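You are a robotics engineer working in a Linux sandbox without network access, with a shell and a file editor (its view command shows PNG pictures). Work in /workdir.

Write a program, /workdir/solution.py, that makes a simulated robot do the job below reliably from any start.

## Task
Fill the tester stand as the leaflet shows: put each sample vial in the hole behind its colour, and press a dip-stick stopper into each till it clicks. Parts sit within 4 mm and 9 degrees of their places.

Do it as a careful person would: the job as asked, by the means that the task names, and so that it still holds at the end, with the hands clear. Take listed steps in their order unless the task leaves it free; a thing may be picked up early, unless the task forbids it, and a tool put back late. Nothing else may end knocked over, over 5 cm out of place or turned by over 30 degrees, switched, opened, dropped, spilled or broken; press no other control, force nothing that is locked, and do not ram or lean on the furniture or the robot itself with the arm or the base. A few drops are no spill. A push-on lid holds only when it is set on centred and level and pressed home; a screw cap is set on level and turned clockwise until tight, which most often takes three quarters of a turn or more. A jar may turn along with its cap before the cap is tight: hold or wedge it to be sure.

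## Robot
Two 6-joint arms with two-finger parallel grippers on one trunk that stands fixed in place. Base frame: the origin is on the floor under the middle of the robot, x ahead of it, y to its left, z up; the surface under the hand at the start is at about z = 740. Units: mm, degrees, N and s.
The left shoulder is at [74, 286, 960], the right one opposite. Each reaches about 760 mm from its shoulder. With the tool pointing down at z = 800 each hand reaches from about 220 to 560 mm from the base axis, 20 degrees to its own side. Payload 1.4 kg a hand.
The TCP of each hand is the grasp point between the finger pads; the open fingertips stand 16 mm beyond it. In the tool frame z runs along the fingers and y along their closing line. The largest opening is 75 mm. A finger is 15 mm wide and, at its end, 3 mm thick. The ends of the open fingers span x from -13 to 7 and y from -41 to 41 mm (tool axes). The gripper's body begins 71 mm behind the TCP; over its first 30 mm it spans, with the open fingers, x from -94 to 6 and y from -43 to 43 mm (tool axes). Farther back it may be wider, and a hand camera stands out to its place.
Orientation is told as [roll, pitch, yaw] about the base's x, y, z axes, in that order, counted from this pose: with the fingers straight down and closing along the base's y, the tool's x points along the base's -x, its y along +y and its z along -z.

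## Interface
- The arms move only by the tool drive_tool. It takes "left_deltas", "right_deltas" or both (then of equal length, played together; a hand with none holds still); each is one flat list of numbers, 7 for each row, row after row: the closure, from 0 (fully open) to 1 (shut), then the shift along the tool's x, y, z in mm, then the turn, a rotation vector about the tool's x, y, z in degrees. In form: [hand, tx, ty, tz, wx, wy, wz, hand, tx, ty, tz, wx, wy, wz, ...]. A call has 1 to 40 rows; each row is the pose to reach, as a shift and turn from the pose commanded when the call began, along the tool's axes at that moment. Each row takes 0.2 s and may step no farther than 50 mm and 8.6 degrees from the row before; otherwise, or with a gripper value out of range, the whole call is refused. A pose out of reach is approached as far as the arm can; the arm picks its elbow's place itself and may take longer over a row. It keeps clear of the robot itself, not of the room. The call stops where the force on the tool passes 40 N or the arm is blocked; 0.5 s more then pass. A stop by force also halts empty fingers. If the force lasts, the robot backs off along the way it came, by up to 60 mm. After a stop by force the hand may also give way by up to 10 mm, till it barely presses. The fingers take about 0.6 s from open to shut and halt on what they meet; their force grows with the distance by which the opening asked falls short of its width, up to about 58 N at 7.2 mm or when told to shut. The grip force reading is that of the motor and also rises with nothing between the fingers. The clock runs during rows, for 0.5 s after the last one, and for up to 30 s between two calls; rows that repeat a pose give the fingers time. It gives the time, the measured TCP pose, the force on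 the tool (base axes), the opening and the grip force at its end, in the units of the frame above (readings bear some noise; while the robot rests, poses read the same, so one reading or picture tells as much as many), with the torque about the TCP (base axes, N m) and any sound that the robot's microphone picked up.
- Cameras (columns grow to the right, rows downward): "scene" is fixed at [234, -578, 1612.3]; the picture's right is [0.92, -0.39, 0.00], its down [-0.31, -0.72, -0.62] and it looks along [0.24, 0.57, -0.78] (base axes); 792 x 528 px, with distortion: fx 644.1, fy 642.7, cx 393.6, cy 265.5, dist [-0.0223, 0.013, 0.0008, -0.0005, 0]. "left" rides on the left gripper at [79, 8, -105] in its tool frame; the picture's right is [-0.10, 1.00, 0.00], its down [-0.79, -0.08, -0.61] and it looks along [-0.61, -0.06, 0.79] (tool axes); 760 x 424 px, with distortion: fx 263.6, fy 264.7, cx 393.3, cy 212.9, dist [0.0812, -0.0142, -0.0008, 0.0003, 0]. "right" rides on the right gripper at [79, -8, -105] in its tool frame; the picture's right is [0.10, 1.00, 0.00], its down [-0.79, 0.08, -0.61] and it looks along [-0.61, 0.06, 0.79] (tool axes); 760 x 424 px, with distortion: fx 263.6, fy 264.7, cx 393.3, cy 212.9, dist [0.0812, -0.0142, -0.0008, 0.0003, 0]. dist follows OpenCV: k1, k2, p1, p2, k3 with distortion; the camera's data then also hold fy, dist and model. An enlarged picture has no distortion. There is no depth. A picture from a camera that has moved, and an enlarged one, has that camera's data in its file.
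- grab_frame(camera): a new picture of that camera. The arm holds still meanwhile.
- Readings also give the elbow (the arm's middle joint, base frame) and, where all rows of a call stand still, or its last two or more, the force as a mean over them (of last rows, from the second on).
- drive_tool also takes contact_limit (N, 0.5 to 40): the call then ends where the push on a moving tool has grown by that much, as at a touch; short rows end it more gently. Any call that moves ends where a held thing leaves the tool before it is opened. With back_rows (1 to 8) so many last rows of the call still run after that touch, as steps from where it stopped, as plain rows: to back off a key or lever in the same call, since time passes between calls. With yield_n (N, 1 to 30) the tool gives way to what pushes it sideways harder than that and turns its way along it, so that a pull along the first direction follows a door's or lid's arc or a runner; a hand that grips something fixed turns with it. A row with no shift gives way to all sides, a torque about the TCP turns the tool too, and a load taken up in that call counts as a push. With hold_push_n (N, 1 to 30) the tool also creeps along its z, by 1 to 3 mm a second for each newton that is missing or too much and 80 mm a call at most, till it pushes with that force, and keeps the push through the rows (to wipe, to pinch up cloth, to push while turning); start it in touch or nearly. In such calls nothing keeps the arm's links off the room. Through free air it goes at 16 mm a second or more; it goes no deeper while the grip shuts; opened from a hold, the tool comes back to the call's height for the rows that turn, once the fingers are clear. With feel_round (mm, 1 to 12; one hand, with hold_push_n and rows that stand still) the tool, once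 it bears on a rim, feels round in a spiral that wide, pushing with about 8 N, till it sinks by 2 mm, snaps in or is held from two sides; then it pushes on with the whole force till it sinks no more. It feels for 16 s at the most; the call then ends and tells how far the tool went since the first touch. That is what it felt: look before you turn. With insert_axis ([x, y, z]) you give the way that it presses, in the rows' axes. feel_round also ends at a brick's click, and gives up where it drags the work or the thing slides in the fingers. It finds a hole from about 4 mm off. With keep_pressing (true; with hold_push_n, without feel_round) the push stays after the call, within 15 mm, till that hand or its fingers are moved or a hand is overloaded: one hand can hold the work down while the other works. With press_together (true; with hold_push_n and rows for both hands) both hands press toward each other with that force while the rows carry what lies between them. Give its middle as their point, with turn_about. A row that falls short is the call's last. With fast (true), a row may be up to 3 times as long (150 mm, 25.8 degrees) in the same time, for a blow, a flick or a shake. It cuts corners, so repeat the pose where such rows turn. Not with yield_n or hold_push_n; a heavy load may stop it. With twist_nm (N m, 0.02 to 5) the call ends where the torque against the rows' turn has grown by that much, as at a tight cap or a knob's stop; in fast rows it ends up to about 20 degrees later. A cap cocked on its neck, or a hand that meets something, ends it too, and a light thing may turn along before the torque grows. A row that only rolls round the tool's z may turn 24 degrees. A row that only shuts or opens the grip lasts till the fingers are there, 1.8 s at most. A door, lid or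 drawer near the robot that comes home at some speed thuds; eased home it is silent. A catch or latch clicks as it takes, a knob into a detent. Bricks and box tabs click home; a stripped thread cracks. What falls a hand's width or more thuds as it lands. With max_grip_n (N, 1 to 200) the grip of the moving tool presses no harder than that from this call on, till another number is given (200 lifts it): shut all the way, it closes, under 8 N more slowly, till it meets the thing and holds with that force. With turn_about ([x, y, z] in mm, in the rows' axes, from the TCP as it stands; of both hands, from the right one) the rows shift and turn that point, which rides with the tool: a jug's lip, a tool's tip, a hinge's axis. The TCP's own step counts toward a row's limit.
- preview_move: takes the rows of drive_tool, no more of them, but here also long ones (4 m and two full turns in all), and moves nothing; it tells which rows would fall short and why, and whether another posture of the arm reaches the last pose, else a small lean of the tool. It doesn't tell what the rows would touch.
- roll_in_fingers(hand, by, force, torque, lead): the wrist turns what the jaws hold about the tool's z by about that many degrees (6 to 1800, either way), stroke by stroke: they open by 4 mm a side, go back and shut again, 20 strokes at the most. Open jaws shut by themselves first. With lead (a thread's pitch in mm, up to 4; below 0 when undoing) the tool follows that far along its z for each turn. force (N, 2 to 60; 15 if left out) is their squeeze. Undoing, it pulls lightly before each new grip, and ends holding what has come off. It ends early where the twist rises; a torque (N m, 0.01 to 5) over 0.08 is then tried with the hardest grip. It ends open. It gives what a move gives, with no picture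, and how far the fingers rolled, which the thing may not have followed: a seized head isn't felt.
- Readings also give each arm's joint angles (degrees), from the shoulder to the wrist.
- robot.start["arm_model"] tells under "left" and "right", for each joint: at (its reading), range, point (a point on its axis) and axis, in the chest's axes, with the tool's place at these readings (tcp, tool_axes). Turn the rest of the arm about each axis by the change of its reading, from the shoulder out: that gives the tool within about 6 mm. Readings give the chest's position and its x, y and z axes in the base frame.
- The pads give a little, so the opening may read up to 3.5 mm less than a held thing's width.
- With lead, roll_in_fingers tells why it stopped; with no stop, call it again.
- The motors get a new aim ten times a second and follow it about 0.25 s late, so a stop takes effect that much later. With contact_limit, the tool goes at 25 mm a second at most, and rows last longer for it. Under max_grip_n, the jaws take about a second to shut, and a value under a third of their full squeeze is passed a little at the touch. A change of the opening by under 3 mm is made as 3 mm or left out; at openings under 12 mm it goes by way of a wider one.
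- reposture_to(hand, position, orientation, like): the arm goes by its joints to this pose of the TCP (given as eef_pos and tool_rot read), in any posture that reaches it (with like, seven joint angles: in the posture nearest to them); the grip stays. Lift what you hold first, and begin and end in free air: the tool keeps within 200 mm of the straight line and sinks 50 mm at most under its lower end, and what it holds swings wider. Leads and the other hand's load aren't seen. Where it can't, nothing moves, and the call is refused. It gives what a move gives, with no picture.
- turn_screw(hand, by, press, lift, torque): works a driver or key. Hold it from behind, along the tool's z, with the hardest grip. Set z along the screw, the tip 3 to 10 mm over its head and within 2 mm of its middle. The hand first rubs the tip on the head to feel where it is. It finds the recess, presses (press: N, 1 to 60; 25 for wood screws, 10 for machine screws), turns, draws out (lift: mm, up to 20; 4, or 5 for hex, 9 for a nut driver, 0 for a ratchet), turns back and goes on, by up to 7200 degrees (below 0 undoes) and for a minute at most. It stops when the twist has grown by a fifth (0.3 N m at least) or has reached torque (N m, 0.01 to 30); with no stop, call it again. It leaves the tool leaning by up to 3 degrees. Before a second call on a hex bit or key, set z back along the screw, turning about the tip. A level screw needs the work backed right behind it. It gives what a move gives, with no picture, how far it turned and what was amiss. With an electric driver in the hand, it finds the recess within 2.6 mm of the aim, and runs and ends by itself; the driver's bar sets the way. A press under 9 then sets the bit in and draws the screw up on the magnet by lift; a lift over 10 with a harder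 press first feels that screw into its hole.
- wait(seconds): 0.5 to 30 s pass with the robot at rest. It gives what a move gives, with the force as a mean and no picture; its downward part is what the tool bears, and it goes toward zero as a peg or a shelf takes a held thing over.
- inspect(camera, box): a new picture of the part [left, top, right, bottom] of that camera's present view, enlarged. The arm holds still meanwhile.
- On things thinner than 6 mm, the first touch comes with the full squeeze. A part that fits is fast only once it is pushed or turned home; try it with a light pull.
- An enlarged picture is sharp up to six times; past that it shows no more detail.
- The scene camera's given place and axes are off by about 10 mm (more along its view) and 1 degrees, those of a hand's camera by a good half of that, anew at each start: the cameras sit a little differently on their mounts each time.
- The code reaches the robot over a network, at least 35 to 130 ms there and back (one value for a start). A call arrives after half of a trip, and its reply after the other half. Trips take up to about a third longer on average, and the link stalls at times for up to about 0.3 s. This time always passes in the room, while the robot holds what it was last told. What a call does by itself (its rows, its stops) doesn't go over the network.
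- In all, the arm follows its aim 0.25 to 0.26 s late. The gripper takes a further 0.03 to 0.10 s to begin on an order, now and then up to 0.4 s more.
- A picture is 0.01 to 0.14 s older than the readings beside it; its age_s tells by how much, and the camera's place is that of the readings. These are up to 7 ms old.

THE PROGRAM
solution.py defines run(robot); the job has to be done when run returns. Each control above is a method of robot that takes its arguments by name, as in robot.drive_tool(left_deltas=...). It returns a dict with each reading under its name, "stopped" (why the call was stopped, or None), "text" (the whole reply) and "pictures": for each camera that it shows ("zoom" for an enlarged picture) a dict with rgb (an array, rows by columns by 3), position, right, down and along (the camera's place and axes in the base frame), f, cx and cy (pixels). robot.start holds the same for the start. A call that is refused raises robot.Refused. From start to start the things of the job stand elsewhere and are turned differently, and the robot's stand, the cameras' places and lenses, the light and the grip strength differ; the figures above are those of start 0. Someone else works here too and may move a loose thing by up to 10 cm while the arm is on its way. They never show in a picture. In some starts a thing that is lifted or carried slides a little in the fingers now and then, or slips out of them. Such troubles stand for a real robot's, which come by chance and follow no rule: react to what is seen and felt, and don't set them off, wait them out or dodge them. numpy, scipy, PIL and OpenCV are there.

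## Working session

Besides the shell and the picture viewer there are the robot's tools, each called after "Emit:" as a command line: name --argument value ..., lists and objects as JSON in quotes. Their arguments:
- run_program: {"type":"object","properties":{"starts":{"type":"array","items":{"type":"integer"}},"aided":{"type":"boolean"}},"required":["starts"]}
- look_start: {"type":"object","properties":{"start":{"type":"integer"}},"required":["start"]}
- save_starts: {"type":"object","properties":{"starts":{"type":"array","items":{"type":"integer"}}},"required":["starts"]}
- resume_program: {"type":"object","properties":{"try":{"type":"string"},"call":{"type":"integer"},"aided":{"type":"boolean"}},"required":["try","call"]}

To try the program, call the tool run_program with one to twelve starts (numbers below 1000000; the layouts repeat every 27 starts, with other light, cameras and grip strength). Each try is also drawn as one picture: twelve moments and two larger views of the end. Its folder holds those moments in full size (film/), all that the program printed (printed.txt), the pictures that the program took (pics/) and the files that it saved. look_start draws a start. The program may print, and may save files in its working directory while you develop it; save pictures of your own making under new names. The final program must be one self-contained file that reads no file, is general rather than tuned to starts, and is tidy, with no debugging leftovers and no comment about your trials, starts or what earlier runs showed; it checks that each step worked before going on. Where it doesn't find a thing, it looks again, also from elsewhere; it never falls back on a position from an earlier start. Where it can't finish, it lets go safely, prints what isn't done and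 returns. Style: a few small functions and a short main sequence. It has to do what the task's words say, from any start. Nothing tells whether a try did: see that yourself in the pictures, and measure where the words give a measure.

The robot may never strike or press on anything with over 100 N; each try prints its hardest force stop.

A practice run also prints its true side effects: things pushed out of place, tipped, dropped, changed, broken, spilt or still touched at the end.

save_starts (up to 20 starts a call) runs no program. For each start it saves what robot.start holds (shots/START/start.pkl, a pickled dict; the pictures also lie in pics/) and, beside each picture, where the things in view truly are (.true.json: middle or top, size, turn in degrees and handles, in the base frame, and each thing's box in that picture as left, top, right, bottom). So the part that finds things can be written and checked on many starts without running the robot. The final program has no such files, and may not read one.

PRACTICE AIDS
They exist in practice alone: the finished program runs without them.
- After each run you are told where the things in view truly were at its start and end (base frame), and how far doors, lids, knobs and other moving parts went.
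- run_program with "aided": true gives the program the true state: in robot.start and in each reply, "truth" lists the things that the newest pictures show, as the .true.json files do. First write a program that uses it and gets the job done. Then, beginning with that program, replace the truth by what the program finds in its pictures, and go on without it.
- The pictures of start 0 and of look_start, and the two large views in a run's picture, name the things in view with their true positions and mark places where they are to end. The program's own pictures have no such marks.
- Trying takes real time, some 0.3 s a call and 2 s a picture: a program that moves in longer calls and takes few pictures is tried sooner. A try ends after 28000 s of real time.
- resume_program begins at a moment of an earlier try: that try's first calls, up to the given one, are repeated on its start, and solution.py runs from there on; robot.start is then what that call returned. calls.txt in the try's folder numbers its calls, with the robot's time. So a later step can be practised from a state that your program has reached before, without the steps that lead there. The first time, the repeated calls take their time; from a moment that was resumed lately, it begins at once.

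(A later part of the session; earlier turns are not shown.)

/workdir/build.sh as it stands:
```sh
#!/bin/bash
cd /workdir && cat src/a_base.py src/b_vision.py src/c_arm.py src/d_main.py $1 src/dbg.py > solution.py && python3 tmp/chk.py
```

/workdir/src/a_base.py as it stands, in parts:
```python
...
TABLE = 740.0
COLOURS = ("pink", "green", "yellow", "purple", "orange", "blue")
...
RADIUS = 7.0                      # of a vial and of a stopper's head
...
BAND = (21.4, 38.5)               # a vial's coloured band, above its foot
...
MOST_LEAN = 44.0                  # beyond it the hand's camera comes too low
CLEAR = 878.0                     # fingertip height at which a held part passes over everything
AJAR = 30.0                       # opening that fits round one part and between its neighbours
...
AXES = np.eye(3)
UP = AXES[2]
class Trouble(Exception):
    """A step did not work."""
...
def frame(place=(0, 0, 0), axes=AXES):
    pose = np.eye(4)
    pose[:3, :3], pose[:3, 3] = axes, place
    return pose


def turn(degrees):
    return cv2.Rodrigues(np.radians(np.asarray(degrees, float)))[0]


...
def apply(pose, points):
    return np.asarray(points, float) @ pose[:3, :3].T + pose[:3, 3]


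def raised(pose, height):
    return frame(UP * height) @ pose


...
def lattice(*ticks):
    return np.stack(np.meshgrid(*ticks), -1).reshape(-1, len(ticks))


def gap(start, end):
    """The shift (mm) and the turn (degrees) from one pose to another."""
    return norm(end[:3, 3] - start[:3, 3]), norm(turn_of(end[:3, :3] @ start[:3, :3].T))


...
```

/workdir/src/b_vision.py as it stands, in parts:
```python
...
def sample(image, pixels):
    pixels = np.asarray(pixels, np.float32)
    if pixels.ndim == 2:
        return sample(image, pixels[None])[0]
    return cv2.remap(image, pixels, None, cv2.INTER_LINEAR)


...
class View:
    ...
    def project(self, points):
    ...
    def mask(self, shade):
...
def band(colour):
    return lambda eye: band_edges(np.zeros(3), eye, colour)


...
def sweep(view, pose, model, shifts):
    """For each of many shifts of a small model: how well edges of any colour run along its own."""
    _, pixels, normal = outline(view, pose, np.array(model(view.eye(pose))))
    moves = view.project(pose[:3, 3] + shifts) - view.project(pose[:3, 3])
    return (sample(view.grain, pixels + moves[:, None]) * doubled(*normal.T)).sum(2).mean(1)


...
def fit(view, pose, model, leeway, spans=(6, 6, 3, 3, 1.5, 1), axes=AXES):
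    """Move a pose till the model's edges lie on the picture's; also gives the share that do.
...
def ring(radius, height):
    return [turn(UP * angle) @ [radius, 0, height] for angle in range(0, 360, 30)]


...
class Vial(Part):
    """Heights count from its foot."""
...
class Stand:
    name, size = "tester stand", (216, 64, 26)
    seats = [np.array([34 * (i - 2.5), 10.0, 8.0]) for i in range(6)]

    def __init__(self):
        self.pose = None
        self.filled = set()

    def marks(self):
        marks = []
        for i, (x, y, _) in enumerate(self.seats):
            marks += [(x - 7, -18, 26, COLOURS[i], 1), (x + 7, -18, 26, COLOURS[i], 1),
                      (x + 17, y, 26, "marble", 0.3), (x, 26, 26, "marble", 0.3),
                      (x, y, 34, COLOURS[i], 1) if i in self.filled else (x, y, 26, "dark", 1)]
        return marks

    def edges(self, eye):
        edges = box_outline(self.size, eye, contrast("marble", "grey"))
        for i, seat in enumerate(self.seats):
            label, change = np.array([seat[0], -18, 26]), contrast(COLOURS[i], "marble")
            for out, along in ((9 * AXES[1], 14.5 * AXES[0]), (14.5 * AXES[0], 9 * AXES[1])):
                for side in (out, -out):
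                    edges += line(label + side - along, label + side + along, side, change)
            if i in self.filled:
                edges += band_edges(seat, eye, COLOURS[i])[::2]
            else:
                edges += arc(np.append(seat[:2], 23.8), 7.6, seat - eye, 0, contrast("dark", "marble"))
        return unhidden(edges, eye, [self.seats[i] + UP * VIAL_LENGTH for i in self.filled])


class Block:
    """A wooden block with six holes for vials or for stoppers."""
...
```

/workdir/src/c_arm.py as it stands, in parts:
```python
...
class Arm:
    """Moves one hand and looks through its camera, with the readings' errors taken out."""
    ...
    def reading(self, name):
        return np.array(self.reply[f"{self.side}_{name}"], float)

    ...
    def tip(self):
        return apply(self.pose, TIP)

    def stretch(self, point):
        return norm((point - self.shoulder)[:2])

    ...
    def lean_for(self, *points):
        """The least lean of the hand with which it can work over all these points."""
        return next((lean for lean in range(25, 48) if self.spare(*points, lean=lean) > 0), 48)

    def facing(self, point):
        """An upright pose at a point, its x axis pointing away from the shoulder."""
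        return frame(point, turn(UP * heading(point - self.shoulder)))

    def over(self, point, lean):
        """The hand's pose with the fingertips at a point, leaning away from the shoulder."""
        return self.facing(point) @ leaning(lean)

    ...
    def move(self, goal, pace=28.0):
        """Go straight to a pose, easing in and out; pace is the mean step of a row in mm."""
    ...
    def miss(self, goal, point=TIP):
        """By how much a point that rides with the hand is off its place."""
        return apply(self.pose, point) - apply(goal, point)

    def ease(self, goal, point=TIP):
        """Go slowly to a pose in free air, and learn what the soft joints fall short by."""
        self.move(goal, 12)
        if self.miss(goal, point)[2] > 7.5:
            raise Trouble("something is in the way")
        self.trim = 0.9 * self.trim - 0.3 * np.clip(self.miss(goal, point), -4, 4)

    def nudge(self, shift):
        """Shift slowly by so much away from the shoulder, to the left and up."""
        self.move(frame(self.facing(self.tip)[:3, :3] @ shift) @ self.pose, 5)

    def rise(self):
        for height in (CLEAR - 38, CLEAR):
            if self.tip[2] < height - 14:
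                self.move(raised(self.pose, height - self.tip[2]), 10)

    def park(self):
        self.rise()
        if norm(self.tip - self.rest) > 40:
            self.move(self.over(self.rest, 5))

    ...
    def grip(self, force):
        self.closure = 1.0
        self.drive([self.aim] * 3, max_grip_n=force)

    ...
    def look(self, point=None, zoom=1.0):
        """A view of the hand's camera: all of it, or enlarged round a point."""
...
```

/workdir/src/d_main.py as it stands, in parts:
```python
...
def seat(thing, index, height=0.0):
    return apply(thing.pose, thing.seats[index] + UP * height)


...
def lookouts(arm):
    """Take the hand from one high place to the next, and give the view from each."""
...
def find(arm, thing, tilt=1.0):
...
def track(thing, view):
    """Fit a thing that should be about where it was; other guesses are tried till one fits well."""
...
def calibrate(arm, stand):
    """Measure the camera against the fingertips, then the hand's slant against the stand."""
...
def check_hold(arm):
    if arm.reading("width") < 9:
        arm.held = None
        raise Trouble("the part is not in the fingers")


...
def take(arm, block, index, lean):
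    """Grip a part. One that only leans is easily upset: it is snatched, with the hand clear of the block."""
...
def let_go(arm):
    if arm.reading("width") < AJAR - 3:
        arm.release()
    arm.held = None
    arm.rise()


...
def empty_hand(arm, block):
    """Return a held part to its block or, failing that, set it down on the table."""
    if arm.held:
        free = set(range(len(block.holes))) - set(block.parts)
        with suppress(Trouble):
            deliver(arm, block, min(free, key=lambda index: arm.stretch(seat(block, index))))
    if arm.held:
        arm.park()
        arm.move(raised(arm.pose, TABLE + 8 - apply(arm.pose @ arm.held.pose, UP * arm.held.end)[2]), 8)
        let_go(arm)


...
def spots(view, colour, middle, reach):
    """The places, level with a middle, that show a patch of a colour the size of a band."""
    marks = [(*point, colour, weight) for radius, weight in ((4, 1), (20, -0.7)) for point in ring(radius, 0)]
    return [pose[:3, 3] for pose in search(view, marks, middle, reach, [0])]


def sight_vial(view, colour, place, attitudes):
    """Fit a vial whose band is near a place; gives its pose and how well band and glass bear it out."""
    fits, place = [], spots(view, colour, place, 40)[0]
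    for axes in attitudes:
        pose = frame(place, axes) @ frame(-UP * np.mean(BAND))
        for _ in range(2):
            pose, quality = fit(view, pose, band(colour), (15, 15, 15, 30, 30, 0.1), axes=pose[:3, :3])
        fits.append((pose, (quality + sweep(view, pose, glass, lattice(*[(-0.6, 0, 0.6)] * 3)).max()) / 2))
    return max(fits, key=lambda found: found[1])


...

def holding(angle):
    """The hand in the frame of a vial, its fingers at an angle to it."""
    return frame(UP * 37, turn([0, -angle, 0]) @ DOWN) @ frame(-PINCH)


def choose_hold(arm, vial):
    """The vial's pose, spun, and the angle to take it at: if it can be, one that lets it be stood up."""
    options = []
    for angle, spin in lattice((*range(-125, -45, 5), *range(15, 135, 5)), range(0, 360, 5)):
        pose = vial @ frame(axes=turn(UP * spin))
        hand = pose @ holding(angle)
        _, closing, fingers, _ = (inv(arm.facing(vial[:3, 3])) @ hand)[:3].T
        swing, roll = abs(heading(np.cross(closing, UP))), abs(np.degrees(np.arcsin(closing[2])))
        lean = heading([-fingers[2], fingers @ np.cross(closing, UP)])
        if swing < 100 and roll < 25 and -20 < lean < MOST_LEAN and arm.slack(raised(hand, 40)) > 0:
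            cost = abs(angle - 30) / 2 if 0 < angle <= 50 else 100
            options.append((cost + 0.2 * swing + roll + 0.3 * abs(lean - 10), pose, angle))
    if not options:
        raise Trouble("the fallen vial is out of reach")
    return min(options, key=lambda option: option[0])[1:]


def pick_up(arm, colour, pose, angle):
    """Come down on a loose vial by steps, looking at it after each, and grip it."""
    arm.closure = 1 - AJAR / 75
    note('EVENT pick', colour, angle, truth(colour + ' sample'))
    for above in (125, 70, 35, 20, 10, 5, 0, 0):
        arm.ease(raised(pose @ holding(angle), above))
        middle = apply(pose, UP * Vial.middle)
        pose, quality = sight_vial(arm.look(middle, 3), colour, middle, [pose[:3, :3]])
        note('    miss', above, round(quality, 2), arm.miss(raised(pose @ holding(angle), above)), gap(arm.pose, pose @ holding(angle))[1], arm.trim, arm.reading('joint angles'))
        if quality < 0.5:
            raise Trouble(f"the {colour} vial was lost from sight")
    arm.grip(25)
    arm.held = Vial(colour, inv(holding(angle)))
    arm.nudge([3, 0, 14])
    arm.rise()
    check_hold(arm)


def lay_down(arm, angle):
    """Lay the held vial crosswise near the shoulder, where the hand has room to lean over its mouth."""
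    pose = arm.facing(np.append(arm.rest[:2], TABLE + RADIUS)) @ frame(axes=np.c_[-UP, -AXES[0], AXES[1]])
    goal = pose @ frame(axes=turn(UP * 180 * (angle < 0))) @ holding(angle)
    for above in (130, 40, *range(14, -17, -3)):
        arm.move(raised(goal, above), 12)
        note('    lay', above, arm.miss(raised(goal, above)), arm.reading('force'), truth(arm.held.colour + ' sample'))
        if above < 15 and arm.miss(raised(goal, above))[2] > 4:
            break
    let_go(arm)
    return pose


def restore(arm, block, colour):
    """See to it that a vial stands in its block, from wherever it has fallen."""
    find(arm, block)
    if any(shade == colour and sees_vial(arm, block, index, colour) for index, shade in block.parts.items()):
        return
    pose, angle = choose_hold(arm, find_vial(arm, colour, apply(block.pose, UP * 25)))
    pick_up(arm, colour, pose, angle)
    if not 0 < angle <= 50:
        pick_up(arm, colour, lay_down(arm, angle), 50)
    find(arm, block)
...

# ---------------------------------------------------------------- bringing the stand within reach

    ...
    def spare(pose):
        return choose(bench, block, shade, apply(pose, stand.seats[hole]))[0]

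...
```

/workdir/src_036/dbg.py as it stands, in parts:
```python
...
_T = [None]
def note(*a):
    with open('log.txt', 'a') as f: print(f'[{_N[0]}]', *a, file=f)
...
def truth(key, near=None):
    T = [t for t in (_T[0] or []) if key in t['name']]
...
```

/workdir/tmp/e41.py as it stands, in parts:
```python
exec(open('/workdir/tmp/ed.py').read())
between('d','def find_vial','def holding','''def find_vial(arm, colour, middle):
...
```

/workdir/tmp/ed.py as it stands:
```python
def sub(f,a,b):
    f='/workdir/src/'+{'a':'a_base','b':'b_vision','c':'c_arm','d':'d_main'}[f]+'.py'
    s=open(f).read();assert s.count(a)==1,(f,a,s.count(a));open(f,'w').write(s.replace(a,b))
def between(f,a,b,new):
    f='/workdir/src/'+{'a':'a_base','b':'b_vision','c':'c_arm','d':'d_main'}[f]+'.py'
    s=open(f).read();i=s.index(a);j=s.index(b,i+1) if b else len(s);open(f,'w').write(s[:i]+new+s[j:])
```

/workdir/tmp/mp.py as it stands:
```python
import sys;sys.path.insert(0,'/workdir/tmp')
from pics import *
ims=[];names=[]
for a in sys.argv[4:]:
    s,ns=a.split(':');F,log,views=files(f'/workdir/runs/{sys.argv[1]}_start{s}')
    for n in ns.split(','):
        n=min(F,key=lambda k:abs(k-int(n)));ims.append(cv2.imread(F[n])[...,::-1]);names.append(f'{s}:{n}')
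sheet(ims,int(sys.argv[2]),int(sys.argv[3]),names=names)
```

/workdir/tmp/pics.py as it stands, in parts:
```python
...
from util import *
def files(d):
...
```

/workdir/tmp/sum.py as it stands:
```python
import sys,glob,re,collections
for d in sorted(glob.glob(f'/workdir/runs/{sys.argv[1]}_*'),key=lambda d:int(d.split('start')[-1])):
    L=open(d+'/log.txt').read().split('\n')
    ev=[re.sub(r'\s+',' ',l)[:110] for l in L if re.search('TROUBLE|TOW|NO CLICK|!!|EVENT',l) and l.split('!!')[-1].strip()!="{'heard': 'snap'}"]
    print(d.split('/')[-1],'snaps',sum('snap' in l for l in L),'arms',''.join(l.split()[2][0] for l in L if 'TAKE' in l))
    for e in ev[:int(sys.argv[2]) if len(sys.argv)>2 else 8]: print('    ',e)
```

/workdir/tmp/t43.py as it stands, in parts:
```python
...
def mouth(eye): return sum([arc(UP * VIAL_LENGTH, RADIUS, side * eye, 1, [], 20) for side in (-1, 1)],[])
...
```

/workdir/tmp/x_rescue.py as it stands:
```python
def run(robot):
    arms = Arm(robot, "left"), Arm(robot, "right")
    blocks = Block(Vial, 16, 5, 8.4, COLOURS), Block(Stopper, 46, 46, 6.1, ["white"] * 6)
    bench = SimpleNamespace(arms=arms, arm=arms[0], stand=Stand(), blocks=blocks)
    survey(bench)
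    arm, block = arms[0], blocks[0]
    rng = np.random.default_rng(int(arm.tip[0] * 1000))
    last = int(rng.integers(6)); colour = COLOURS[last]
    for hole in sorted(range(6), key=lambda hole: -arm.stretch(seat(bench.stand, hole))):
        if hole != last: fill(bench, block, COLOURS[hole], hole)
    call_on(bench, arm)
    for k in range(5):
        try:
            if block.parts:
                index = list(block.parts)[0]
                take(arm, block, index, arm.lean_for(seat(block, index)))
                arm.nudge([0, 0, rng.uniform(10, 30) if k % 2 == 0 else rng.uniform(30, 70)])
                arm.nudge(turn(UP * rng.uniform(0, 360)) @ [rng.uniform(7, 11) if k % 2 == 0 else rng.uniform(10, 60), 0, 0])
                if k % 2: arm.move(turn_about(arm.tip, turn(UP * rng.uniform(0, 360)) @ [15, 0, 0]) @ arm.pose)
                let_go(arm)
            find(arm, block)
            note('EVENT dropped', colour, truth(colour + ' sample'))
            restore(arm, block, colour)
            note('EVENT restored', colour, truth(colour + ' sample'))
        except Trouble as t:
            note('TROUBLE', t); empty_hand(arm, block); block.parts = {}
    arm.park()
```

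```bash
cd /workdir && cat > tmp/e42.py <<'EOF'
exec(open('/workdir/tmp/ed.py').read())
between('d','def sight_vial','def holding','''def sight_vial(view, colour, place, attitudes, *starts):
    """Fit a vial whose band is near a place; its glass tells which way round it lies."""
    fits, place = [], spots(view, colour, place, 40)[0]
    for pose in [frame(place, axes) @ frame(-UP * np.mean(BAND)) for axes in attitudes] + list(starts):
        for _ in range(2):
            pose, quality = fit(view, pose, band(colour), (15, 15, 15, 30, 30, 0.1), axes=pose[:3, :3])
        fits.append((pose, quality))
    shifts = lattice(*[(-0.6, 0, 0.6)] * 3)
    return max(fits, key=lambda found: found[1] + sweep(view, found[0], glass, shifts).max())


def find_vial(arm, colour, middle, stand):
    """Look from three sides at each patch of a vial's colour, but for its label on the stand."""
    attitudes = [turn(UP * yaw) @ turn([0, tilt, 0]) for tilt, yaw in lattice((20, 55, 90, 125), range(0, 360, 45))]
    for view in lookouts(arm):
        label = apply(track(stand, view)[0], stand.labels[COLOURS.index(colour)])
        for place in spots(view, colour, middle, 300):
            if (norm(place - label) > 20 and arm.spare(place, lean=25) > 0
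                    and sample(view.mask(colour), view.project(place + ring(4, 0))).mean() > 0.2):
                fits = []
                for shift in ((-70, 90, 120), (-20, 0, 120), (-70, -90, 120)):
                    arm.move(arm.over(apply(arm.facing(place), shift), 5))
                    fits.append(sight_vial(arm.look(place, 4), colour, place, attitudes))
                    note('  loose', colour, round(fits[-1][1], 2), place, apply(fits[-1][0], UP * 23), fits[-1][0][:3, 2], truth(colour + ' sample'))
                fits = [(pose, quality) for pose, quality in fits if quality > 0.85]
                if fits:
                    return max(fits, key=lambda one: one[1] + sum(one[0][:3, 2] @ pose[:3, 2] for pose, _ in fits))[0]
    raise Trouble(f"the {colour} vial was not found")


''')
between('d','def pick_up','# ---------------------------------------------------------------- bringing','''def pick_up(arm, colour, pose, angle):
    """Come down on a loose vial by steps, looking at it after each, and lift it."""
    arm.closure = 1 - AJAR / 75
    note('EVENT pick', colour, angle, truth(colour + ' sample'))
    for above in (125, 70, 35, 20, 10, 4, 0, 0):
        arm.ease(raised(pose @ holding(angle), above))
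        middle = apply(pose, UP * np.mean(BAND))
        seen, quality = sight_vial(arm.look(middle, 3), colour, middle, [pose[:3, :3]], pose)
        note('    miss', above, round(quality, 2), arm.miss(raised(seen @ holding(angle), above)), gap(arm.pose, seen @ holding(angle))[1], arm.trim, arm.reading('joint angles'))
        if quality < 0.5 or gap(pose, seen)[1] > (25 if above > 100 else 10):
            raise Trouble(f"the {colour} vial was lost from sight")
        pose = seen
    arm.grip(25)
    arm.held = Vial(colour, inv(holding(angle)))
    arm.nudge([3, 0, 14])
    arm.park()
    check_hold(arm)


def lay_down(arm, angle):
    """Lay the held vial crosswise near the shoulder, where the hand has room to lean over its mouth."""
    pose = arm.facing(np.append(arm.rest[:2], TABLE + RADIUS)) @ frame(axes=np.c_[-UP, -AXES[0], AXES[1]])
    goal = pose @ frame(axes=turn(UP * 180 * (angle < 0))) @ holding(angle)
    for above in (130, 40, *range(14, -17, -3)):
        arm.move(raised(goal, above), 12)
        note('    lay', above, arm.miss(raised(goal, above)), arm.reading('force'), truth(arm.held.colour + ' sample'))
        if above < 15 and arm.miss(raised(goal, above))[2] > 4:
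            break
    let_go(arm)
    arm.park()
    return pose


def restore(arm, block, colour, stand):
    """Stand a fallen vial in its block again; one that lay flat takes a second, steeper hold."""
    find(arm, block)
    pose, angle = choose_hold(arm, find_vial(arm, colour, apply(block.pose, UP * 25), stand))
    pick_up(arm, colour, pose, angle)
    if not 0 < angle <= STEEPEST:
        pick_up(arm, colour, lay_down(arm, angle), STEEPEST)
    find(arm, block)
    empty_hand(arm, block)
    find(arm, block)


''')
sub('d','if 0 < angle <= 50 else 100','if 0 < angle <= STEEPEST else 100')
sub('a','CLEAR = 878.0 ','STEEPEST = 57                     # the hand\'s body allows no smaller angle to a vial that lies flat\nCLEAR = 878.0 ')
sub('b','''for i in range(6)]

    def __init__(self):
        self.pose = None''','''for i in range(6)]
    labels = [np.array([seat[0], -18.0, 26.0]) for seat in seats]

    def __init__(self):
        self.pose = None''')
sub('b','label, change = np.array([seat[0], -18, 26]), contrast','label, change = self.labels[i], contrast')
sub('d','key=lambda index: arm.stretch(seat(block, index))))','key=lambda index: abs(arm.stretch(seat(block, index)) - 400)))')
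EOF
python3 tmp/e42.py && sed -i 's/restore(arm, block, colour)/restore(arm, block, colour, bench.stand)/' tmp/x_rescue.py && ./build.sh tmp/x_rescue.py
```

```text
(no output)
```

Emit:
run_program --starts '[1,2,26]' --aided true

```text
start 1: the program ran to its end; ended at 507 s after 441 calls; force stops 0; side effects: none; picture: runs/038_start1/film.png
truly, at the start (base frame, mm): marble tester stand middle [555.0, 32.0, 753.0], turned -75.0 degrees; pink sample vial middle [500.0, 255.0, 768.0], turned -76.0 degrees; green sample vial middle [473.0, 209.0, 768.0], turned -76.0 degrees; yellow sample vial middle [491.0, 292.0, 768.0], turned -76.0 degrees; purple sample vial middle [454.0, 283.0, 768.0], turned -76.0 degrees; orange sample vial middle [509.0, 218.0, 768.0], turned -76.0 degrees; blue sample vial middle [463.0, 246.0, 768.0], turned -76.0 degrees; dip-stick stopper middle [469.0, -135.0, 772.0], turned -86.0 degrees; dip-stick stopper middle [471.0, -172.0, 772.0], turned -86.0 degrees; dip-stick stopper middle [474.0, -210.0, 772.0], turned -86.0 degrees; dip-stick stopper middle [507.0, -132.0, 772.0], turned -86.0 degrees; dip-stick stopper middle [509.0, -170.0, 772.0], turned -86.0 degrees; dip-stick stopper middle [512.0, -208.0, 772.0], turned -86.0 degrees; yellow roll-on bottle middle [495.0, -410.0, 773.0], turned -90.0 degrees; purple roll-on bottle middle [495.0, -354.0, 773.0], turned -90.0 degrees; blue roll-on bottle middle [495.0, -298.0, 773.0], turned -90.0 degrees
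truly, at the end (base frame, mm): marble tester stand middle [555.0, 32.0, 753.0], turned -75.0 degrees; pink sample vial middle [452.0, 284.0, 768.0], turned -72.0 degrees; green sample vial middle [551.0, 85.0, 771.0], turned -88.0 degrees; yellow sample vial middle [560.0, 52.0, 771.0], turned -101.0 degrees; purple sample vial middle [569.0, 19.0, 771.0], turned -103.0 degrees; orange sample vial middle [578.0, -14.0, 771.0], turned -98.0 degrees; blue sample vial middle [587.0, -46.0, 771.0], turned -102.0 degrees; dip-stick stopper middle [469.0, -135.0, 772.0], turned -86.0 degrees; dip-stick stopper middle [471.0, -172.0, 772.0], turned -86.0 degrees; dip-stick stopper middle [474.0, -210.0, 772.0], turned -86.0 degrees; dip-stick stopper middle [507.0, -132.0, 772.0], turned -86.0 degrees; dip-stick stopper middle [509.0, -170.0, 772.0], turned -86.0 degrees; dip-stick stopper middle [512.0, -208.0, 772.0], turned -86.0 degrees; purple roll-on bottle middle [495.0, -354.0, 773.0], turned -90.0 degrees; yellow roll-on bottle middle [495.0, -410.0, 773.0], turned -90.0 degrees; blue roll-on bottle middle [495.0, -298.0, 773.0], turned -90.0 degrees

start 2: the program ran to its end; ended at 748 s after 637 calls; force stops 0; side effects: none; picture: runs/038_start2/film.png
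truly, at the start (base frame, mm): marble tester stand middle [518.0, 64.0, 753.0], turned -27.0 degrees; pink sample vial middle [605.0, 252.0, 768.0], turned -99.0 degrees; green sample vial middle [562.0, 220.0, 768.0], turned -99.0 degrees; yellow sample vial middle [611.0, 289.0, 768.0], turned -99.0 degrees; purple sample vial middle [573.0, 295.0, 768.0], turned -99.0 degrees; orange sample vial middle [599.0, 214.0, 768.0], turned -99.0 degrees; blue sample vial middle [567.0, 258.0, 768.0], turned -99.0 degrees; dip-stick stopper middle [521.0, -65.0, 772.0], turned -107.0 degrees; dip-stick stopper middle [510.0, -101.0, 772.0], turned -107.0 degrees; dip-stick stopper middle [500.0, -138.0, 772.0], turned -107.0 degrees; dip-stick stopper middle [558.0, -75.0, 772.0], turned -107.0 degrees; dip-stick stopper middle [547.0, -112.0, 772.0], turned -107.0 degrees; dip-stick stopper middle [536.0, -148.0, 772.0], turned -107.0 degrees; yellow roll-on bottle middle [545.0, -410.0, 773.0], turned -90.0 degrees; purple roll-on bottle middle [545.0, -354.0, 773.0], turned -90.0 degrees; vial block middle [586.0, 255.0, 748.0], turned -99.0 degrees
truly, at the end (base frame, mm): marble tester stand middle [518.0, 64.0, 753.0], turned -27.0 degrees; pink sample vial middle [447.0, 113.0, 771.0], turned -120.0 degrees; green sample vial middle [477.0, 96.0, 771.0], turned -115.0 degrees; yellow sample vial middle [507.0, 80.0, 771.0], turned -125.0 degrees; purple sample vial middle [537.0, 66.0, 771.0], turned -125.0 degrees; orange sample vial middle [567.0, 50.0, 771.0], turned -116.0 degrees; blue sample vial middle [561.0, 223.0, 768.0], turned -168.0 degrees; dip-stick stopper middle [521.0, -65.0, 772.0], turned -107.0 degrees; dip-stick stopper middle [510.0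, -101.0, 772.0], turned -107.0 degrees; dip-stick stopper middle [500.0, -138.0, 772.0], turned -107.0 degrees; dip-stick stopper middle [558.0, -75.0, 772.0], turned -107.0 degrees; dip-stick stopper middle [547.0, -112.0, 772.0], turned -107.0 degrees; dip-stick stopper middle [536.0, -148.0, 772.0], turned -107.0 degrees; purple roll-on bottle middle [545.0, -354.0, 773.0], turned -90.0 degrees; yellow roll-on bottle middle [545.0, -410.0, 773.0], turned -90.0 degrees; blue roll-on bottle middle [545.0, -298.0, 773.0], turned -90.0 degrees

start 26: the program ran to its end; ended at 723 s after 621 calls; force stops 0; side effects: none; picture: runs/038_start26/film.png
truly, at the start (base frame, mm): marble tester stand middle [514.0, 97.0, 753.0], turned -147.0 degrees; pink sample vial middle [462.0, 287.0, 768.0], turned -125.0 degrees; green sample vial middle [409.0, 278.0, 768.0], turned -125.0 degrees; yellow sample vial middle [484.0, 318.0, 768.0], turned -125.0 degrees; purple sample vial middle [453.0, 340.0, 768.0], turned -125.0 degrees; orange sample vial middle [440.0, 256.0, 768.0], turned -125.0 degrees; blue sample vial middle [431.0, 309.0, 768.0], turned -125.0 degrees; dip-stick stopper middle [477.0, -58.0, 772.0], turned -59.0 degrees; dip-stick stopper middle [497.0, -91.0, 772.0], turned -59.0 degrees; dip-stick stopper middle [517.0, -123.0, 772.0], turned -59.0 degrees; dip-stick stopper middle [510.0, -38.0, 772.0], turned -59.0 degrees; dip-stick stopper middle [529.0, -71.0, 772.0], turned -59.0 degrees; dip-stick stopper middle [549.0, -103.0, 772.0], turned -59.0 degrees; yellow roll-on bottle middle [495.0, -360.0, 773.0], turned -90.0 degrees; purple roll-on bottle middle [495.0, -304.0, 773.0], turned -90.0 degrees; green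 roll-on bottle middle [555.0, -360.0, 773.0], turned -90.0 degrees
truly, at the end (base frame, mm): marble tester stand middle [514.0, 97.0, 753.0], turned -147.0 degrees; pink sample vial middle [590.0, 136.0, 771.0], turned -138.0 degrees; green sample vial middle [449.0, 336.0, 768.0], turned -31.0 degrees; yellow sample vial middle [533.0, 98.0, 771.0], turned -151.0 degrees; purple sample vial middle [505.0, 80.0, 771.0], turned -157.0 degrees; orange sample vial middle [477.0, 61.0, 771.0], turned -147.0 degrees; blue sample vial middle [449.0, 43.0, 771.0], turned -160.0 degrees; dip-stick stopper middle [477.0, -58.0, 772.0], turned -59.0 degrees; dip-stick stopper middle [497.0, -91.0, 772.0], turned -59.0 degrees; dip-stick stopper middle [517.0, -123.0, 772.0], turned -59.0 degrees; dip-stick stopper middle [510.0, -38.0, 772.0], turned -59.0 degrees; dip-stick stopper middle [529.0, -71.0, 772.0], turned -59.0 degrees; dip-stick stopper middle [549.0, -103.0, 772.0], turned -59.0 degrees; vial block middle [445.0, 294.0, 748.0], turned -124.0 degrees; yellow roll-on bottle middle [495.0, -360.0, 773.0], turned -90.0 degrees; purple roll-on bottle middle [495.0, -304.0, 773.0], turned -90.0 degrees
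```

```bash
cd /workdir && python3 tmp/sum.py 038 40
```

```text
038_start1 snaps 0 arms lllll
     [61] EVENT vial 5 0.76 [ 0.7 -0.3 -1. ]
     [195] EVENT dropped pink [([493.0, 266.0, 779.0], 0)]
     [211] EVENT pick pink 30 [([493.0, 266.0, 779.0], 0)]
     [213] TROUBLE the pink vial was lost from sight
     [221] EVENT dropped pink [([493.0, 266.0, 779.0], 0)]
     [237] EVENT pick pink 30 [([493.0, 266.0, 779.0], 0)]
     [239] TROUBLE the pink vial was lost from sight
     [242] EVENT dropped pink [([493.0, 266.0, 779.0], 0)]
     [258] EVENT pick pink 30 [([493.0, 266.0, 779.0], 0)]
     [260] TROUBLE the pink vial was lost from sight
     [268] EVENT dropped pink [([493.0, 266.0, 779.0], 0)]
     [284] EVENT pick pink 30 [([493.0, 266.0, 779.0], 0)]
     [324] EVENT restored pink [([451.0, 284.0, 768.0], 0)]
     [344] EVENT dropped pink [([399.0, 323.0, 747.0], 90)]
     [357] EVENT pick pink 100 [([399.0, 323.0, 747.0], 90)]
     [392] EVENT pick pink 57 [([283.0, 392.0, 747.0], 90)]
     [426] EVENT slip [array([-0.7, -5.7]), array([-0.6, -5.8]), array([-0.7, -5.7]), array([-0.5, -6.6]), array([-
     [440] EVENT restored pink [([452.0, 284.0, 768.0], 0)]
038_start2 snaps 0 arms lllll
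     [50] EVENT slip [array([ 5.3, -0.5]), array([ 5.2, -0.4]), array([ 5.2, -0.4]), array([ 5.1, -0.2]), array([ 5
     [114] EVENT slip [array([3.2, 0.6]), array([3.1, 0.6]), array([2.7, 1. ]), array([2.4, 1.2]), array([3.6, 0.1]
     [150] EVENT slip [array([2.7, 0.4]), array([ 3.3, -0.1]), array([ 3.5, -0.3]), array([ 4. , -0.7]), array([2.8
     [186] EVENT slip [array([ 4.3, -1.4]), array([ 2.7, -0.1]), array([2.4, 0.2]), array([2.4, 0.2]), array([ 3.2,
     [233] EVENT dropped blue [([563.0, 270.0, 779.0], 0)]
     [244] EVENT pick blue 30 [([563.0, 270.0, 779.0], 0)]
     [284] EVENT restored blue [([561.0, 221.0, 768.0], 0)]
     [320] EVENT dropped blue [([588.0, 226.0, 779.0], 0)]
     [348] EVENT pick blue 30 [([588.0, 226.0, 779.0], 0)]
     [388] EVENT restored blue [([561.0, 224.0, 768.0], 0)]
     [413] EVENT dropped blue [([549.0, 230.0, 779.0], 0)]
     [424] EVENT pick blue 30 [([549.0, 230.0, 779.0], 0)]
     [464] EVENT restored blue [([560.0, 224.0, 768.0], 0)]
     [485] EVENT dropped blue [([512.0, 232.0, 747.0], 90)]
     [496] EVENT pick blue 100 [([512.0, 232.0, 747.0], 90)]
     [531] EVENT pick blue 57 [([286.0, 393.0, 747.0], 90)]
     [535] TROUBLE the blue vial was lost from sight
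     [540] EVENT dropped blue [([336.0, 329.0, 747.0], 90)]
     [561] EVENT pick blue -80 [([336.0, 329.0, 747.0], 90)]
     [596] EVENT pick blue 57 [([285.0, 398.0, 747.0], 90)]
     [636] EVENT restored blue [([561.0, 223.0, 768.0], 0)]
038_start26 snaps 0 arms lllll
     [198] EVENT dropped green [([407.0, 271.0, 779.0], 0)]
     [216] EVENT pick green 30 [([407.0, 271.0, 779.0], 0)]
     [220] TROUBLE the green vial was lost from sight
     [229] EVENT dropped green [([407.0, 271.0, 779.0], 0)]
     [247] EVENT pick green 30 [([407.0, 271.0, 779.0], 0)]
     [297] EVENT restored green [([451.0, 339.0, 768.0], 0)]
     [322] EVENT dropped green [([436.0, 343.0, 779.0], 0)]
     [340] EVENT pick green 30 [([436.0, 343.0, 779.0], 0)]
     [390] EVENT restored green [([449.0, 337.0, 768.0], 0)]
     [415] EVENT dropped green [([439.0, 294.0, 763.0], 90)]
     [433] EVENT pick green 100 [([439.0, 294.0, 763.0], 90)]
     [469] EVENT pick green 57 [([286.0, 402.0, 747.0], 90)]
     [508] EVENT slip [array([ 0.6, -2.6]), array([ 0.6, -2.6]), array([ 0.5, -2.5]), array([ 0.5, -2.7]), array([ 
     [527] EVENT restored green [([451.0, 338.0, 768.0], 0)]
     [552] EVENT dropped green [([436.0, 335.0, 779.0], 0)]
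     [570] EVENT pick green 30 [([436.0, 335.0, 779.0], 0)]
     [620] EVENT restored green [([449.0, 336.0, 768.0], 0)]
```

```bash
cd /workdir && cat > tmp/f.sh <<'EOF'
awk -v a=$3 -v b=$4 '{n=substr($1,2)+0; if(n>=a&&n<=b)print}' runs/$1_start$2/log.txt | sed 's/  */ /g; s/\([0-9]\.[0-9]\)[0-9]\{5,\}/\1/g' | cut -c1-${5:-170}; echo
EOF
f(){ sh tmp/f.sh 038 $@; }; f 1 205 213; f 1 239 239; f 1 260 260; f 1 284 300; f 26 210 220; f 2 522 536;  python3 tmp/mp.py 038 3 600 1:213,239,286 26:220 2:533,535
```

```text
[207] loose pink 0.96 [528. 256.7 766.4] [487.4 268.4 777.7] [-0. 0. 1.] [([493.0, 266.0, 779.0], 0)]
[209] loose pink 0.74 [528. 256.7 766.4] [494.9 265.3 779.8] [-0. -0. 1.] [([493.0, 266.0, 779.0], 0)]
[211] loose pink 1.0 [528. 256.7 766.4] [500.1 258.3 781.6] [-0. -0. 1.] [([493.0, 266.0, 779.0], 0)]
[211] EVENT pick pink 30 [([493.0, 266.0, 779.0], 0)]
[213] miss 125 0.0 [-12. 3.6 3.5] 18.0 [ 0.5 0.2 -0.8] [ 6.9 17.5 0. 99.8 30.9 93.7 -0.6]
[213] TROUBLE the pink vial was lost from sight

[239] miss 125 0.0 [-15.1 5.2 9.8] 19.3 [ 0.9 -0.1 0.5] [ 6.6 17.7 0. 99.5 31.2 93.2 -0.9]
[239] TROUBLE the pink vial was lost from sight

[260] miss 125 0.0 [-12.8 2.6 0.7] 31.6 [ 0.9 -0. 1.2] [ 6.5 17.5 0. 99.4 31.3 92.3 -2.7]
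[260] TROUBLE the pink vial was lost from sight

[284] loose pink 0.96 [528. 258.1 766.4] [500.1 258.7 780.7] [-0. 0. 1.] [([493.0, 266.0, 779.0], 0)]
[284] EVENT pick pink 30 [([493.0, 266.0, 779.0], 0)]
[286] miss 125 0.96 [-9.8 -0.2 -6.4] 1.6 [1.1 0. 1.8] [ 5.2 15.3 0. 102.7 30.9 91.8 -2.5]
[288] miss 70 1.0 [1.7 1.9 4.3] 0.7 [ 0.7 -0. 0.4] [ 5.4 19.4 0. 108.3 19.7 92.7 -2.6]
[290] miss 35 1.0 [0.8 1.6 3.4] 0.7 [ 0.3 -0.1 -0.6] [ 5.8 23. 0. 112.6 11.9 92.9 -2.6]
[292] miss 20 1.0 [-0.1 0.6 1.9] 0.3 [ 0.1 0. -1.1] [ 6.1 25.1 0. 113.7 9. 93.2 -2.6]
[294] miss 10 0.98 [0.6 0.6 1.1] 0.3 [-0.1 -0.2 -1.5] [ 6.1 26.6 0. 114.4 6.8 93.2 -2.6]
[296] miss 4 0.96 [-0.3 0.8 0.8] 0.4 [-0. -0.3 -1.6] [ 6.1 27.4 0. 115. 5.5 93.2 -2.6]
[298] miss 0 0.96 [-0.3 0.2 -0.2] 0.4 [-0. -0.3 -1.4] [ 6.2 28. 0. 115.3 4.5 93.3 -2.5]
[300] miss 0 0.96 [-0.4 0.2 -0.2] 0.3 [-0. -0.2 -1.3] [ 6.2 28. 0. 115.3 4.5 93.3 -2.5]

[212] loose green 0.89 [424.4 276.6 762.3] [406.2 270.7 773.9] [ 0. -0. 1.] [([407.0, 271.0, 779.0], 0)]
[214] loose green 0.8 [424.4 276.6 762.3] [406.3 272.2 779.1] [-0. -0. 1.] [([407.0, 271.0, 779.0], 0)]
[216] loose green 0.89 [424.4 276.6 762.3] [411.8 273.5 775.7] [-0. -0. 1.] [([407.0, 271.0, 779.0], 0)]
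[216] EVENT pick green 30 [([407.0, 271.0, 779.0], 0)]
[218] miss 125 0.52 [ 2.3 0. -7.8] 18.8 [ 0.6 -0.2 -0.6] [ 4.8 2.2 0. 117.3 33.2 90.8 -0.6]
[220] miss 70 0.91 [-5. 2.3 8.8] 17.8 [ 0.7 -0.4 -0. ] [ 4.3 -5.9 0. 146.8 -6.9 90.2 -0.6]
[220] TROUBLE the green vial was lost from sight

[522] lay 8 [ 0.7 -1. -1.8] [0.5 0.1 2.9] [([286.0, 393.0, 755.0], 92)]
[523] lay 5 [ 1.5 -1. -1.7] [-0.1 -0.2 3. ] [([286.0, 393.0, 753.0], 92)]
[524] lay 2 [ 1.7 -1.4 -1.8] [-0.1 1.4 1.2] [([287.0, 393.0, 749.0], 92)]
[525] lay -1 [ 1.2 -1.2 -0.9] [0. 0. 2.7] [([286.0, 393.0, 747.0], 92)]
[526] lay -4 [ 1.3 -1.2 1.9] [-0.7 -0.3 4.2] [([286.0, 393.0, 747.0], 92)]
[527] lay -7 [ 1.4 -1.3 4.7] [-2.1 -1. 10.5] [([286.0, 393.0, 747.0], 92)]
[531] EVENT pick blue 57 [([286.0, 393.0, 747.0], 90)]
[533] miss 125 1.0 [-0.5 6.1 4.3] 0.4 [ 0.4 0.1 -1.5] [-52.7 21.8 0. 115.7 64.4 63.9 48.6]
[535] miss 70 0.0 [-0.6 2.3 -1.6] 0.5 [ 0.7 -0.3 -0.9] [-52.3 30. 0. 120.8 50.8 63.7 49.2]
[535] TROUBLE the blue vial was lost from sight
```

View /workdir/tmp/a.png

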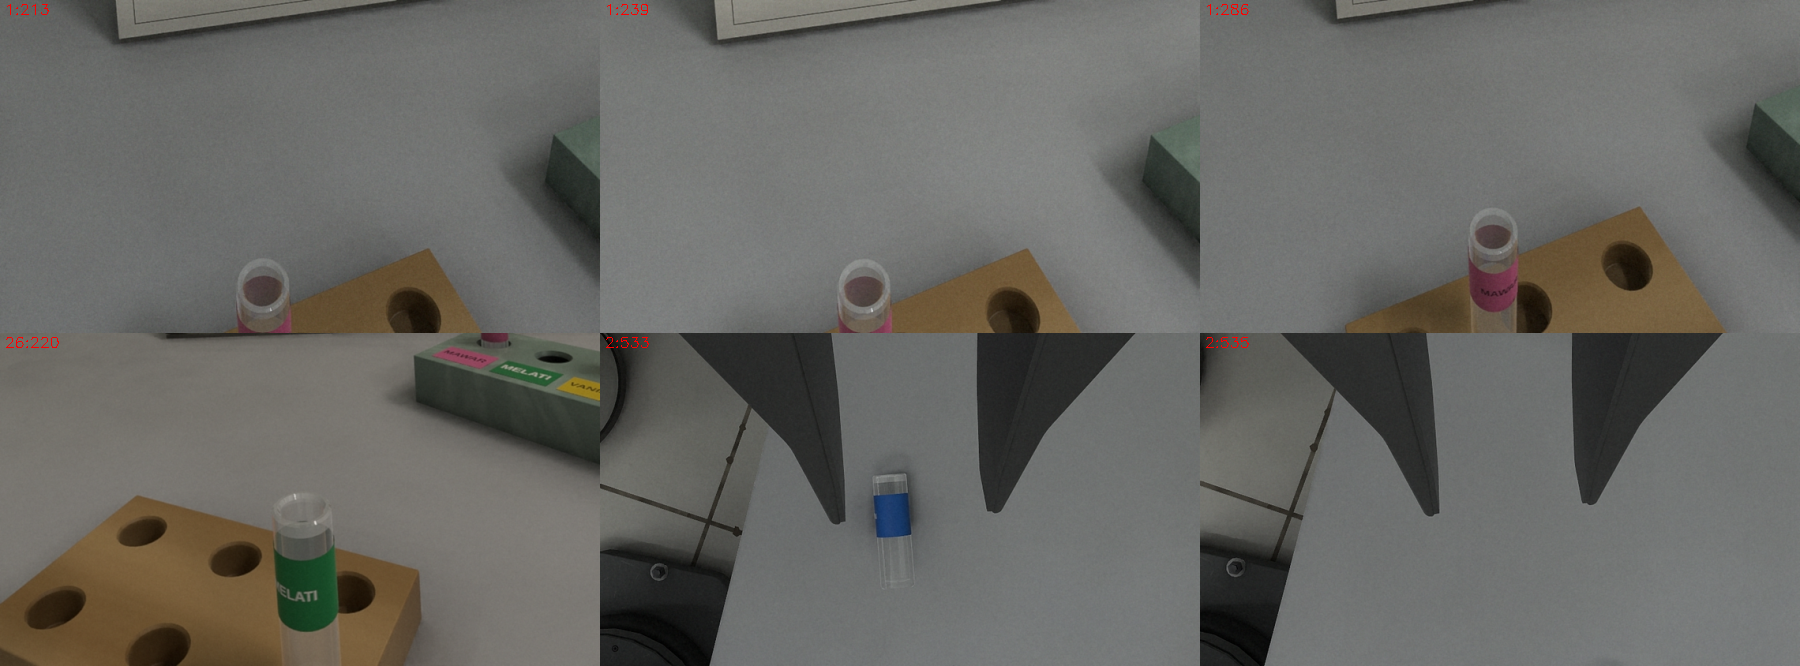

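```bash
cd /workdir && cat > tmp/x_drop2.py <<'EOF'


def run(robot):
    Arm(robot, "left").park()
    arm = Arm(robot, "right")
    block, stand = Block(Stopper, 46, 46, 6.1, ["white"] * 6), Stand()
    calibrate(arm, stand); find(arm, block)
    rng = np.random.default_rng(int(arm.tip[0] * 1000))
    for k, index in enumerate(list(block.parts)[:5]):
        try:
            take(arm, block, index, arm.lean_for(seat(block, index)))
        except Trouble as t:
            note('TROUBLE', t); continue
        arm.rise()
        arm.nudge(turn(UP * rng.uniform(0, 360)) @ [rng.uniform(8, 20), 0, 0] if k < 2 else [rng.uniform(-100, -30), rng.uniform(0, 120), 0])
        let_go(arm)
    loose = lambda: [t for t in _T[0] if 'dip' in t['name'] and (t['tilt'] > 15 or abs(t['centre'][2] - 772) > 3)]
    seen = {}
    for k, view in zip(range(2), lookouts(arm)):
        for t in loose(): seen[tuple(np.round(np.array(t['centre']) / 8))] = t
    note('EVENT dropped', [(t['centre'], t['tilt']) for t in seen.values()])
    for t in seen.values():
        place = np.array(t['centre'])
        for shift in ((-70, 90, 120), (-20, 0, 120), (-70, -90, 120), (-10, 0, 60)):
            arm.move(arm.over(apply(arm.facing(place), shift), 5))
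            arm.look(place, 4 if shift[2] > 100 else 3)
    arm.park()
EOF
./build.sh tmp/x_drop2.py
```

```text
(no output)
```

Emit:
run_program --starts '[1,5,26]' --aided true

```text
start 1: the program ran to its end; ended at 160 s after 145 calls; force stops 0; side effects: none; picture: runs/039_start1/film.png
truly, at the start (base frame, mm): marble tester stand middle [555.0, 32.0, 753.0], turned -75.0 degrees; pink sample vial middle [500.0, 255.0, 768.0], turned -76.0 degrees; green sample vial middle [473.0, 209.0, 768.0], turned -76.0 degrees; yellow sample vial middle [491.0, 292.0, 768.0], turned -76.0 degrees; purple sample vial middle [454.0, 283.0, 768.0], turned -76.0 degrees; orange sample vial middle [509.0, 218.0, 768.0], turned -76.0 degrees; blue sample vial middle [463.0, 246.0, 768.0], turned -76.0 degrees; dip-stick stopper middle [469.0, -135.0, 772.0], turned -86.0 degrees; dip-stick stopper middle [471.0, -172.0, 772.0], turned -86.0 degrees; dip-stick stopper middle [474.0, -210.0, 772.0], turned -86.0 degrees; dip-stick stopper middle [507.0, -132.0, 772.0], turned -86.0 degrees; dip-stick stopper middle [509.0, -170.0, 772.0], turned -86.0 degrees; dip-stick stopper middle [512.0, -208.0, 772.0], turned -86.0 degrees; yellow roll-on bottle middle [495.0, -410.0, 773.0], turned -90.0 degrees; purple roll-on bottle middle [495.0, -354.0, 773.0], turned -90.0 degrees; blue roll-on bottle middle [495.0, -298.0, 773.0], turned -90.0 degrees
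truly, at the end (base frame, mm): marble tester stand middle [620.0, -22.0, 753.0], turned -73.0 degrees; pink sample vial middle [500.0, 255.0, 768.0], turned -76.0 degrees; green sample vial middle [473.0, 209.0, 768.0], turned -76.0 degrees; orange sample vial middle [509.0, 218.0, 768.0], turned -76.0 degrees; blue sample vial middle [463.0, 246.0, 768.0], turned -76.0 degrees; dip-stick stopper middle [469.0, -135.0, 772.0], turned -86.0 degrees; dip-stick stopper middle [409.0, -78.0, 747.0], turned -55.0 degrees; dip-stick stopper middle [328.0, -238.0, 747.0], turned -76.0 degrees; dip-stick stopper middle [513.0, -36.0, 747.0], turned -16.0 degrees; dip-stick stopper middle [679.0, -145.0, 747.0], turned -79.0 degrees; dip-stick stopper middle [653.0, -191.0, 747.0], turned -84.0 degrees; purple roll-on bottle middle [495.0, -354.0, 773.0], turned -90.0 degrees; yellow roll-on bottle middle [495.0, -410.0, 773.0], turned -90.0 degrees; blue roll-on bottle middle [495.0, -298.0, 773.0], turned -90.0 degrees; vial block middle [482.0, 250.0, 748.0], turned -76.0 degrees; pink roll-on bottle middle [555.0, -354.0, 773.0], turned -90.0 degrees

start 5: the program ran to its end; ended at 174 s after 150 calls; force stops 6, the hardest at 51 N; side effects: tester plug on the floor; picture: runs/039_start5/film.png
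truly, at the start (base frame, mm): marble tester stand middle [530.0, 18.0, 753.0], turned 52.0 degrees; pink sample vial middle [503.0, 211.0, 768.0], turned -85.0 degrees; green sample vial middle [468.0, 170.0, 768.0], turned -85.0 degrees; yellow sample vial middle [499.0, 249.0, 768.0], turned -85.0 degrees; purple sample vial middle [462.0, 246.0, 768.0], turned -85.0 degrees; orange sample vial middle [506.0, 173.0, 768.0], turned -85.0 degrees; blue sample vial middle [465.0, 208.0, 768.0], turned -85.0 degrees; dip-stick stopper middle [485.0, -167.0, 772.0], turned -77.0 degrees; dip-stick stopper middle [494.0, -204.0, 772.0], turned -77.0 degrees; dip-stick stopper middle [502.0, -241.0, 772.0], turned -77.0 degrees; dip-stick stopper middle [522.0, -159.0, 772.0], turned -77.0 degrees; dip-stick stopper middle [531.0, -196.0, 772.0], turned -77.0 degrees; dip-stick stopper middle [539.0, -233.0, 772.0], turned -77.0 degrees; yellow roll-on bottle middle [445.0, -460.0, 773.0], turned -90.0 degrees; purple roll-on bottle middle [445.0, -404.0, 773.0], turned -90.0 degrees; blue roll-on bottle middle [445.0, -348.0, 773.0], turned -90.0 degrees
truly, at the end (base frame, mm): marble tester stand middle [530.0, 18.0, 753.0], turned 52.0 degrees; pink sample vial middle [503.0, 211.0, 768.0], turned -85.0 degrees; green sample vial middle [468.0, 170.0, 768.0], turned -85.0 degrees; yellow sample vial middle [499.0, 249.0, 768.0], turned -85.0 degrees; purple sample vial middle [462.0, 246.0, 768.0], turned -85.0 degrees; orange sample vial middle [506.0, 173.0, 768.0], turned -85.0 degrees; blue sample vial middle [465.0, 208.0, 768.0], turned -85.0 degrees; dip-stick stopper middle [462.0, -169.0, 772.0], turned -84.0 degrees; dip-stick stopper middle [490.0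, -100.0, 764.0], turned -34.0 degrees; dip-stick stopper middle [544.0, -29.0, 747.0], turned 154.0 degrees; dip-stick stopper middle [710.0, -329.0, 747.0], turned -121.0 degrees; blue roll-on bottle middle [445.0, -348.0, 773.0], turned -90.0 degrees; purple roll-on bottle middle [445.0, -404.0, 773.0], turned -90.0 degrees; yellow roll-on bottle middle [445.0, -460.0, 773.0], turned -90.0 degrees; red roll-on bottle middle [505.0, -348.0, 773.0], turned -90.0 degrees; pink roll-on bottle middle [505.0, -404.0, 773.0], turned -90.0 degrees

start 26: the program ran to its end; ended at 178 s after 157 calls; force stops 0; side effects: none; picture: runs/039_start26/film.png
truly, at the start (base frame, mm): marble tester stand middle [514.0, 97.0, 753.0], turned -147.0 degrees; pink sample vial middle [462.0, 287.0, 768.0], turned -125.0 degrees; green sample vial middle [409.0, 278.0, 768.0], turned -125.0 degrees; yellow sample vial middle [484.0, 318.0, 768.0], turned -125.0 degrees; purple sample vial middle [453.0, 340.0, 768.0], turned -125.0 degrees; orange sample vial middle [440.0, 256.0, 768.0], turned -125.0 degrees; blue sample vial middle [431.0, 309.0, 768.0], turned -125.0 degrees; dip-stick stopper middle [477.0, -58.0, 772.0], turned -59.0 degrees; dip-stick stopper middle [497.0, -91.0, 772.0], turned -59.0 degrees; dip-stick stopper middle [517.0, -123.0, 772.0], turned -59.0 degrees; dip-stick stopper middle [510.0, -38.0, 772.0], turned -59.0 degrees; dip-stick stopper middle [529.0, -71.0, 772.0], turned -59.0 degrees; dip-stick stopper middle [549.0, -103.0, 772.0], turned -59.0 degrees; yellow roll-on bottle middle [495.0, -360.0, 773.0], turned -90.0 degrees; purple roll-on bottle middle [495.0, -304.0, 773.0], turned -90.0 degrees; green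 roll-on bottle middle [555.0, -360.0, 773.0], turned -90.0 degrees
truly, at the end (base frame, mm): marble tester stand middle [514.0, 97.0, 753.0], turned -147.0 degrees; pink sample vial middle [462.0, 287.0, 768.0], turned -125.0 degrees; green sample vial middle [409.0, 278.0, 768.0], turned -125.0 degrees; yellow sample vial middle [484.0, 318.0, 768.0], turned -125.0 degrees; purple sample vial middle [453.0, 340.0, 768.0], turned -125.0 degrees; orange sample vial middle [440.0, 256.0, 768.0], turned -125.0 degrees; blue sample vial middle [431.0, 309.0, 768.0], turned -125.0 degrees; dip-stick stopper middle [477.0, -58.0, 772.0], turned -59.0 degrees; dip-stick stopper middle [425.0, -105.0, 747.0], turned -71.0 degrees; dip-stick stopper middle [400.0, -63.0, 747.0], turned 102.0 degrees; dip-stick stopper middle [556.0, 23.0, 747.0], turned -74.0 degrees; dip-stick stopper middle [589.0, -42.0, 747.0], turned -36.0 degrees; dip-stick stopper middle [607.0, -61.0, 764.0], turned -73.0 degrees; vial block middle [446.0, 298.0, 748.0], turned -125.0 degrees; yellow roll-on bottle middle [495.0, -360.0, 773.0], turned -90.0 degrees; purple roll-on bottle middle [495.0, -304.0, 773.0], turned -90.0 degrees
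```

```bash
cd /workdir && grep -h "EVENT\|TROUBLE" runs/039*/log.txt; for s in 1 5 26; do tail -1 runs/039_start$s/calls.txt; done
```

```text
[102] EVENT dropped [([409.0, -78.0, 747.0], 90), ([328.0, -238.0, 747.0], 90), ([513.0, -36.0, 747.0], 90), ([679.0, -145.0, 747.0], 90), ([653.0, -191.0, 747.0], 90)]
[116] EVENT dropped [([425.0, -105.0, 747.0], 90), ([400.0, -63.0, 747.0], 90), ([556.0, 23.0, 747.0], 90), ([589.0, -42.0, 747.0], 90), ([607.0, -61.0, 764.0], 180)]
[107] EVENT dropped [([273.0, 114.0, 747.0], 90), ([521.0, -405.0, 24.0], 180), ([490.0, -100.0, 764.0], 180), ([544.0, -29.0, 747.0], 90), ([710.0, -329.0, 747.0], 90)]
145 160.1 s drive_tool
150 174.0 s drive_tool
157 177.5 s drive_tool
```

```bash
cd /workdir && python3 tmp/mp.py 039 3 600 1:100,102,104,106,110,120 26:114,118,122,124,148,152 5:105,107,131
```

```text
(no output)
```

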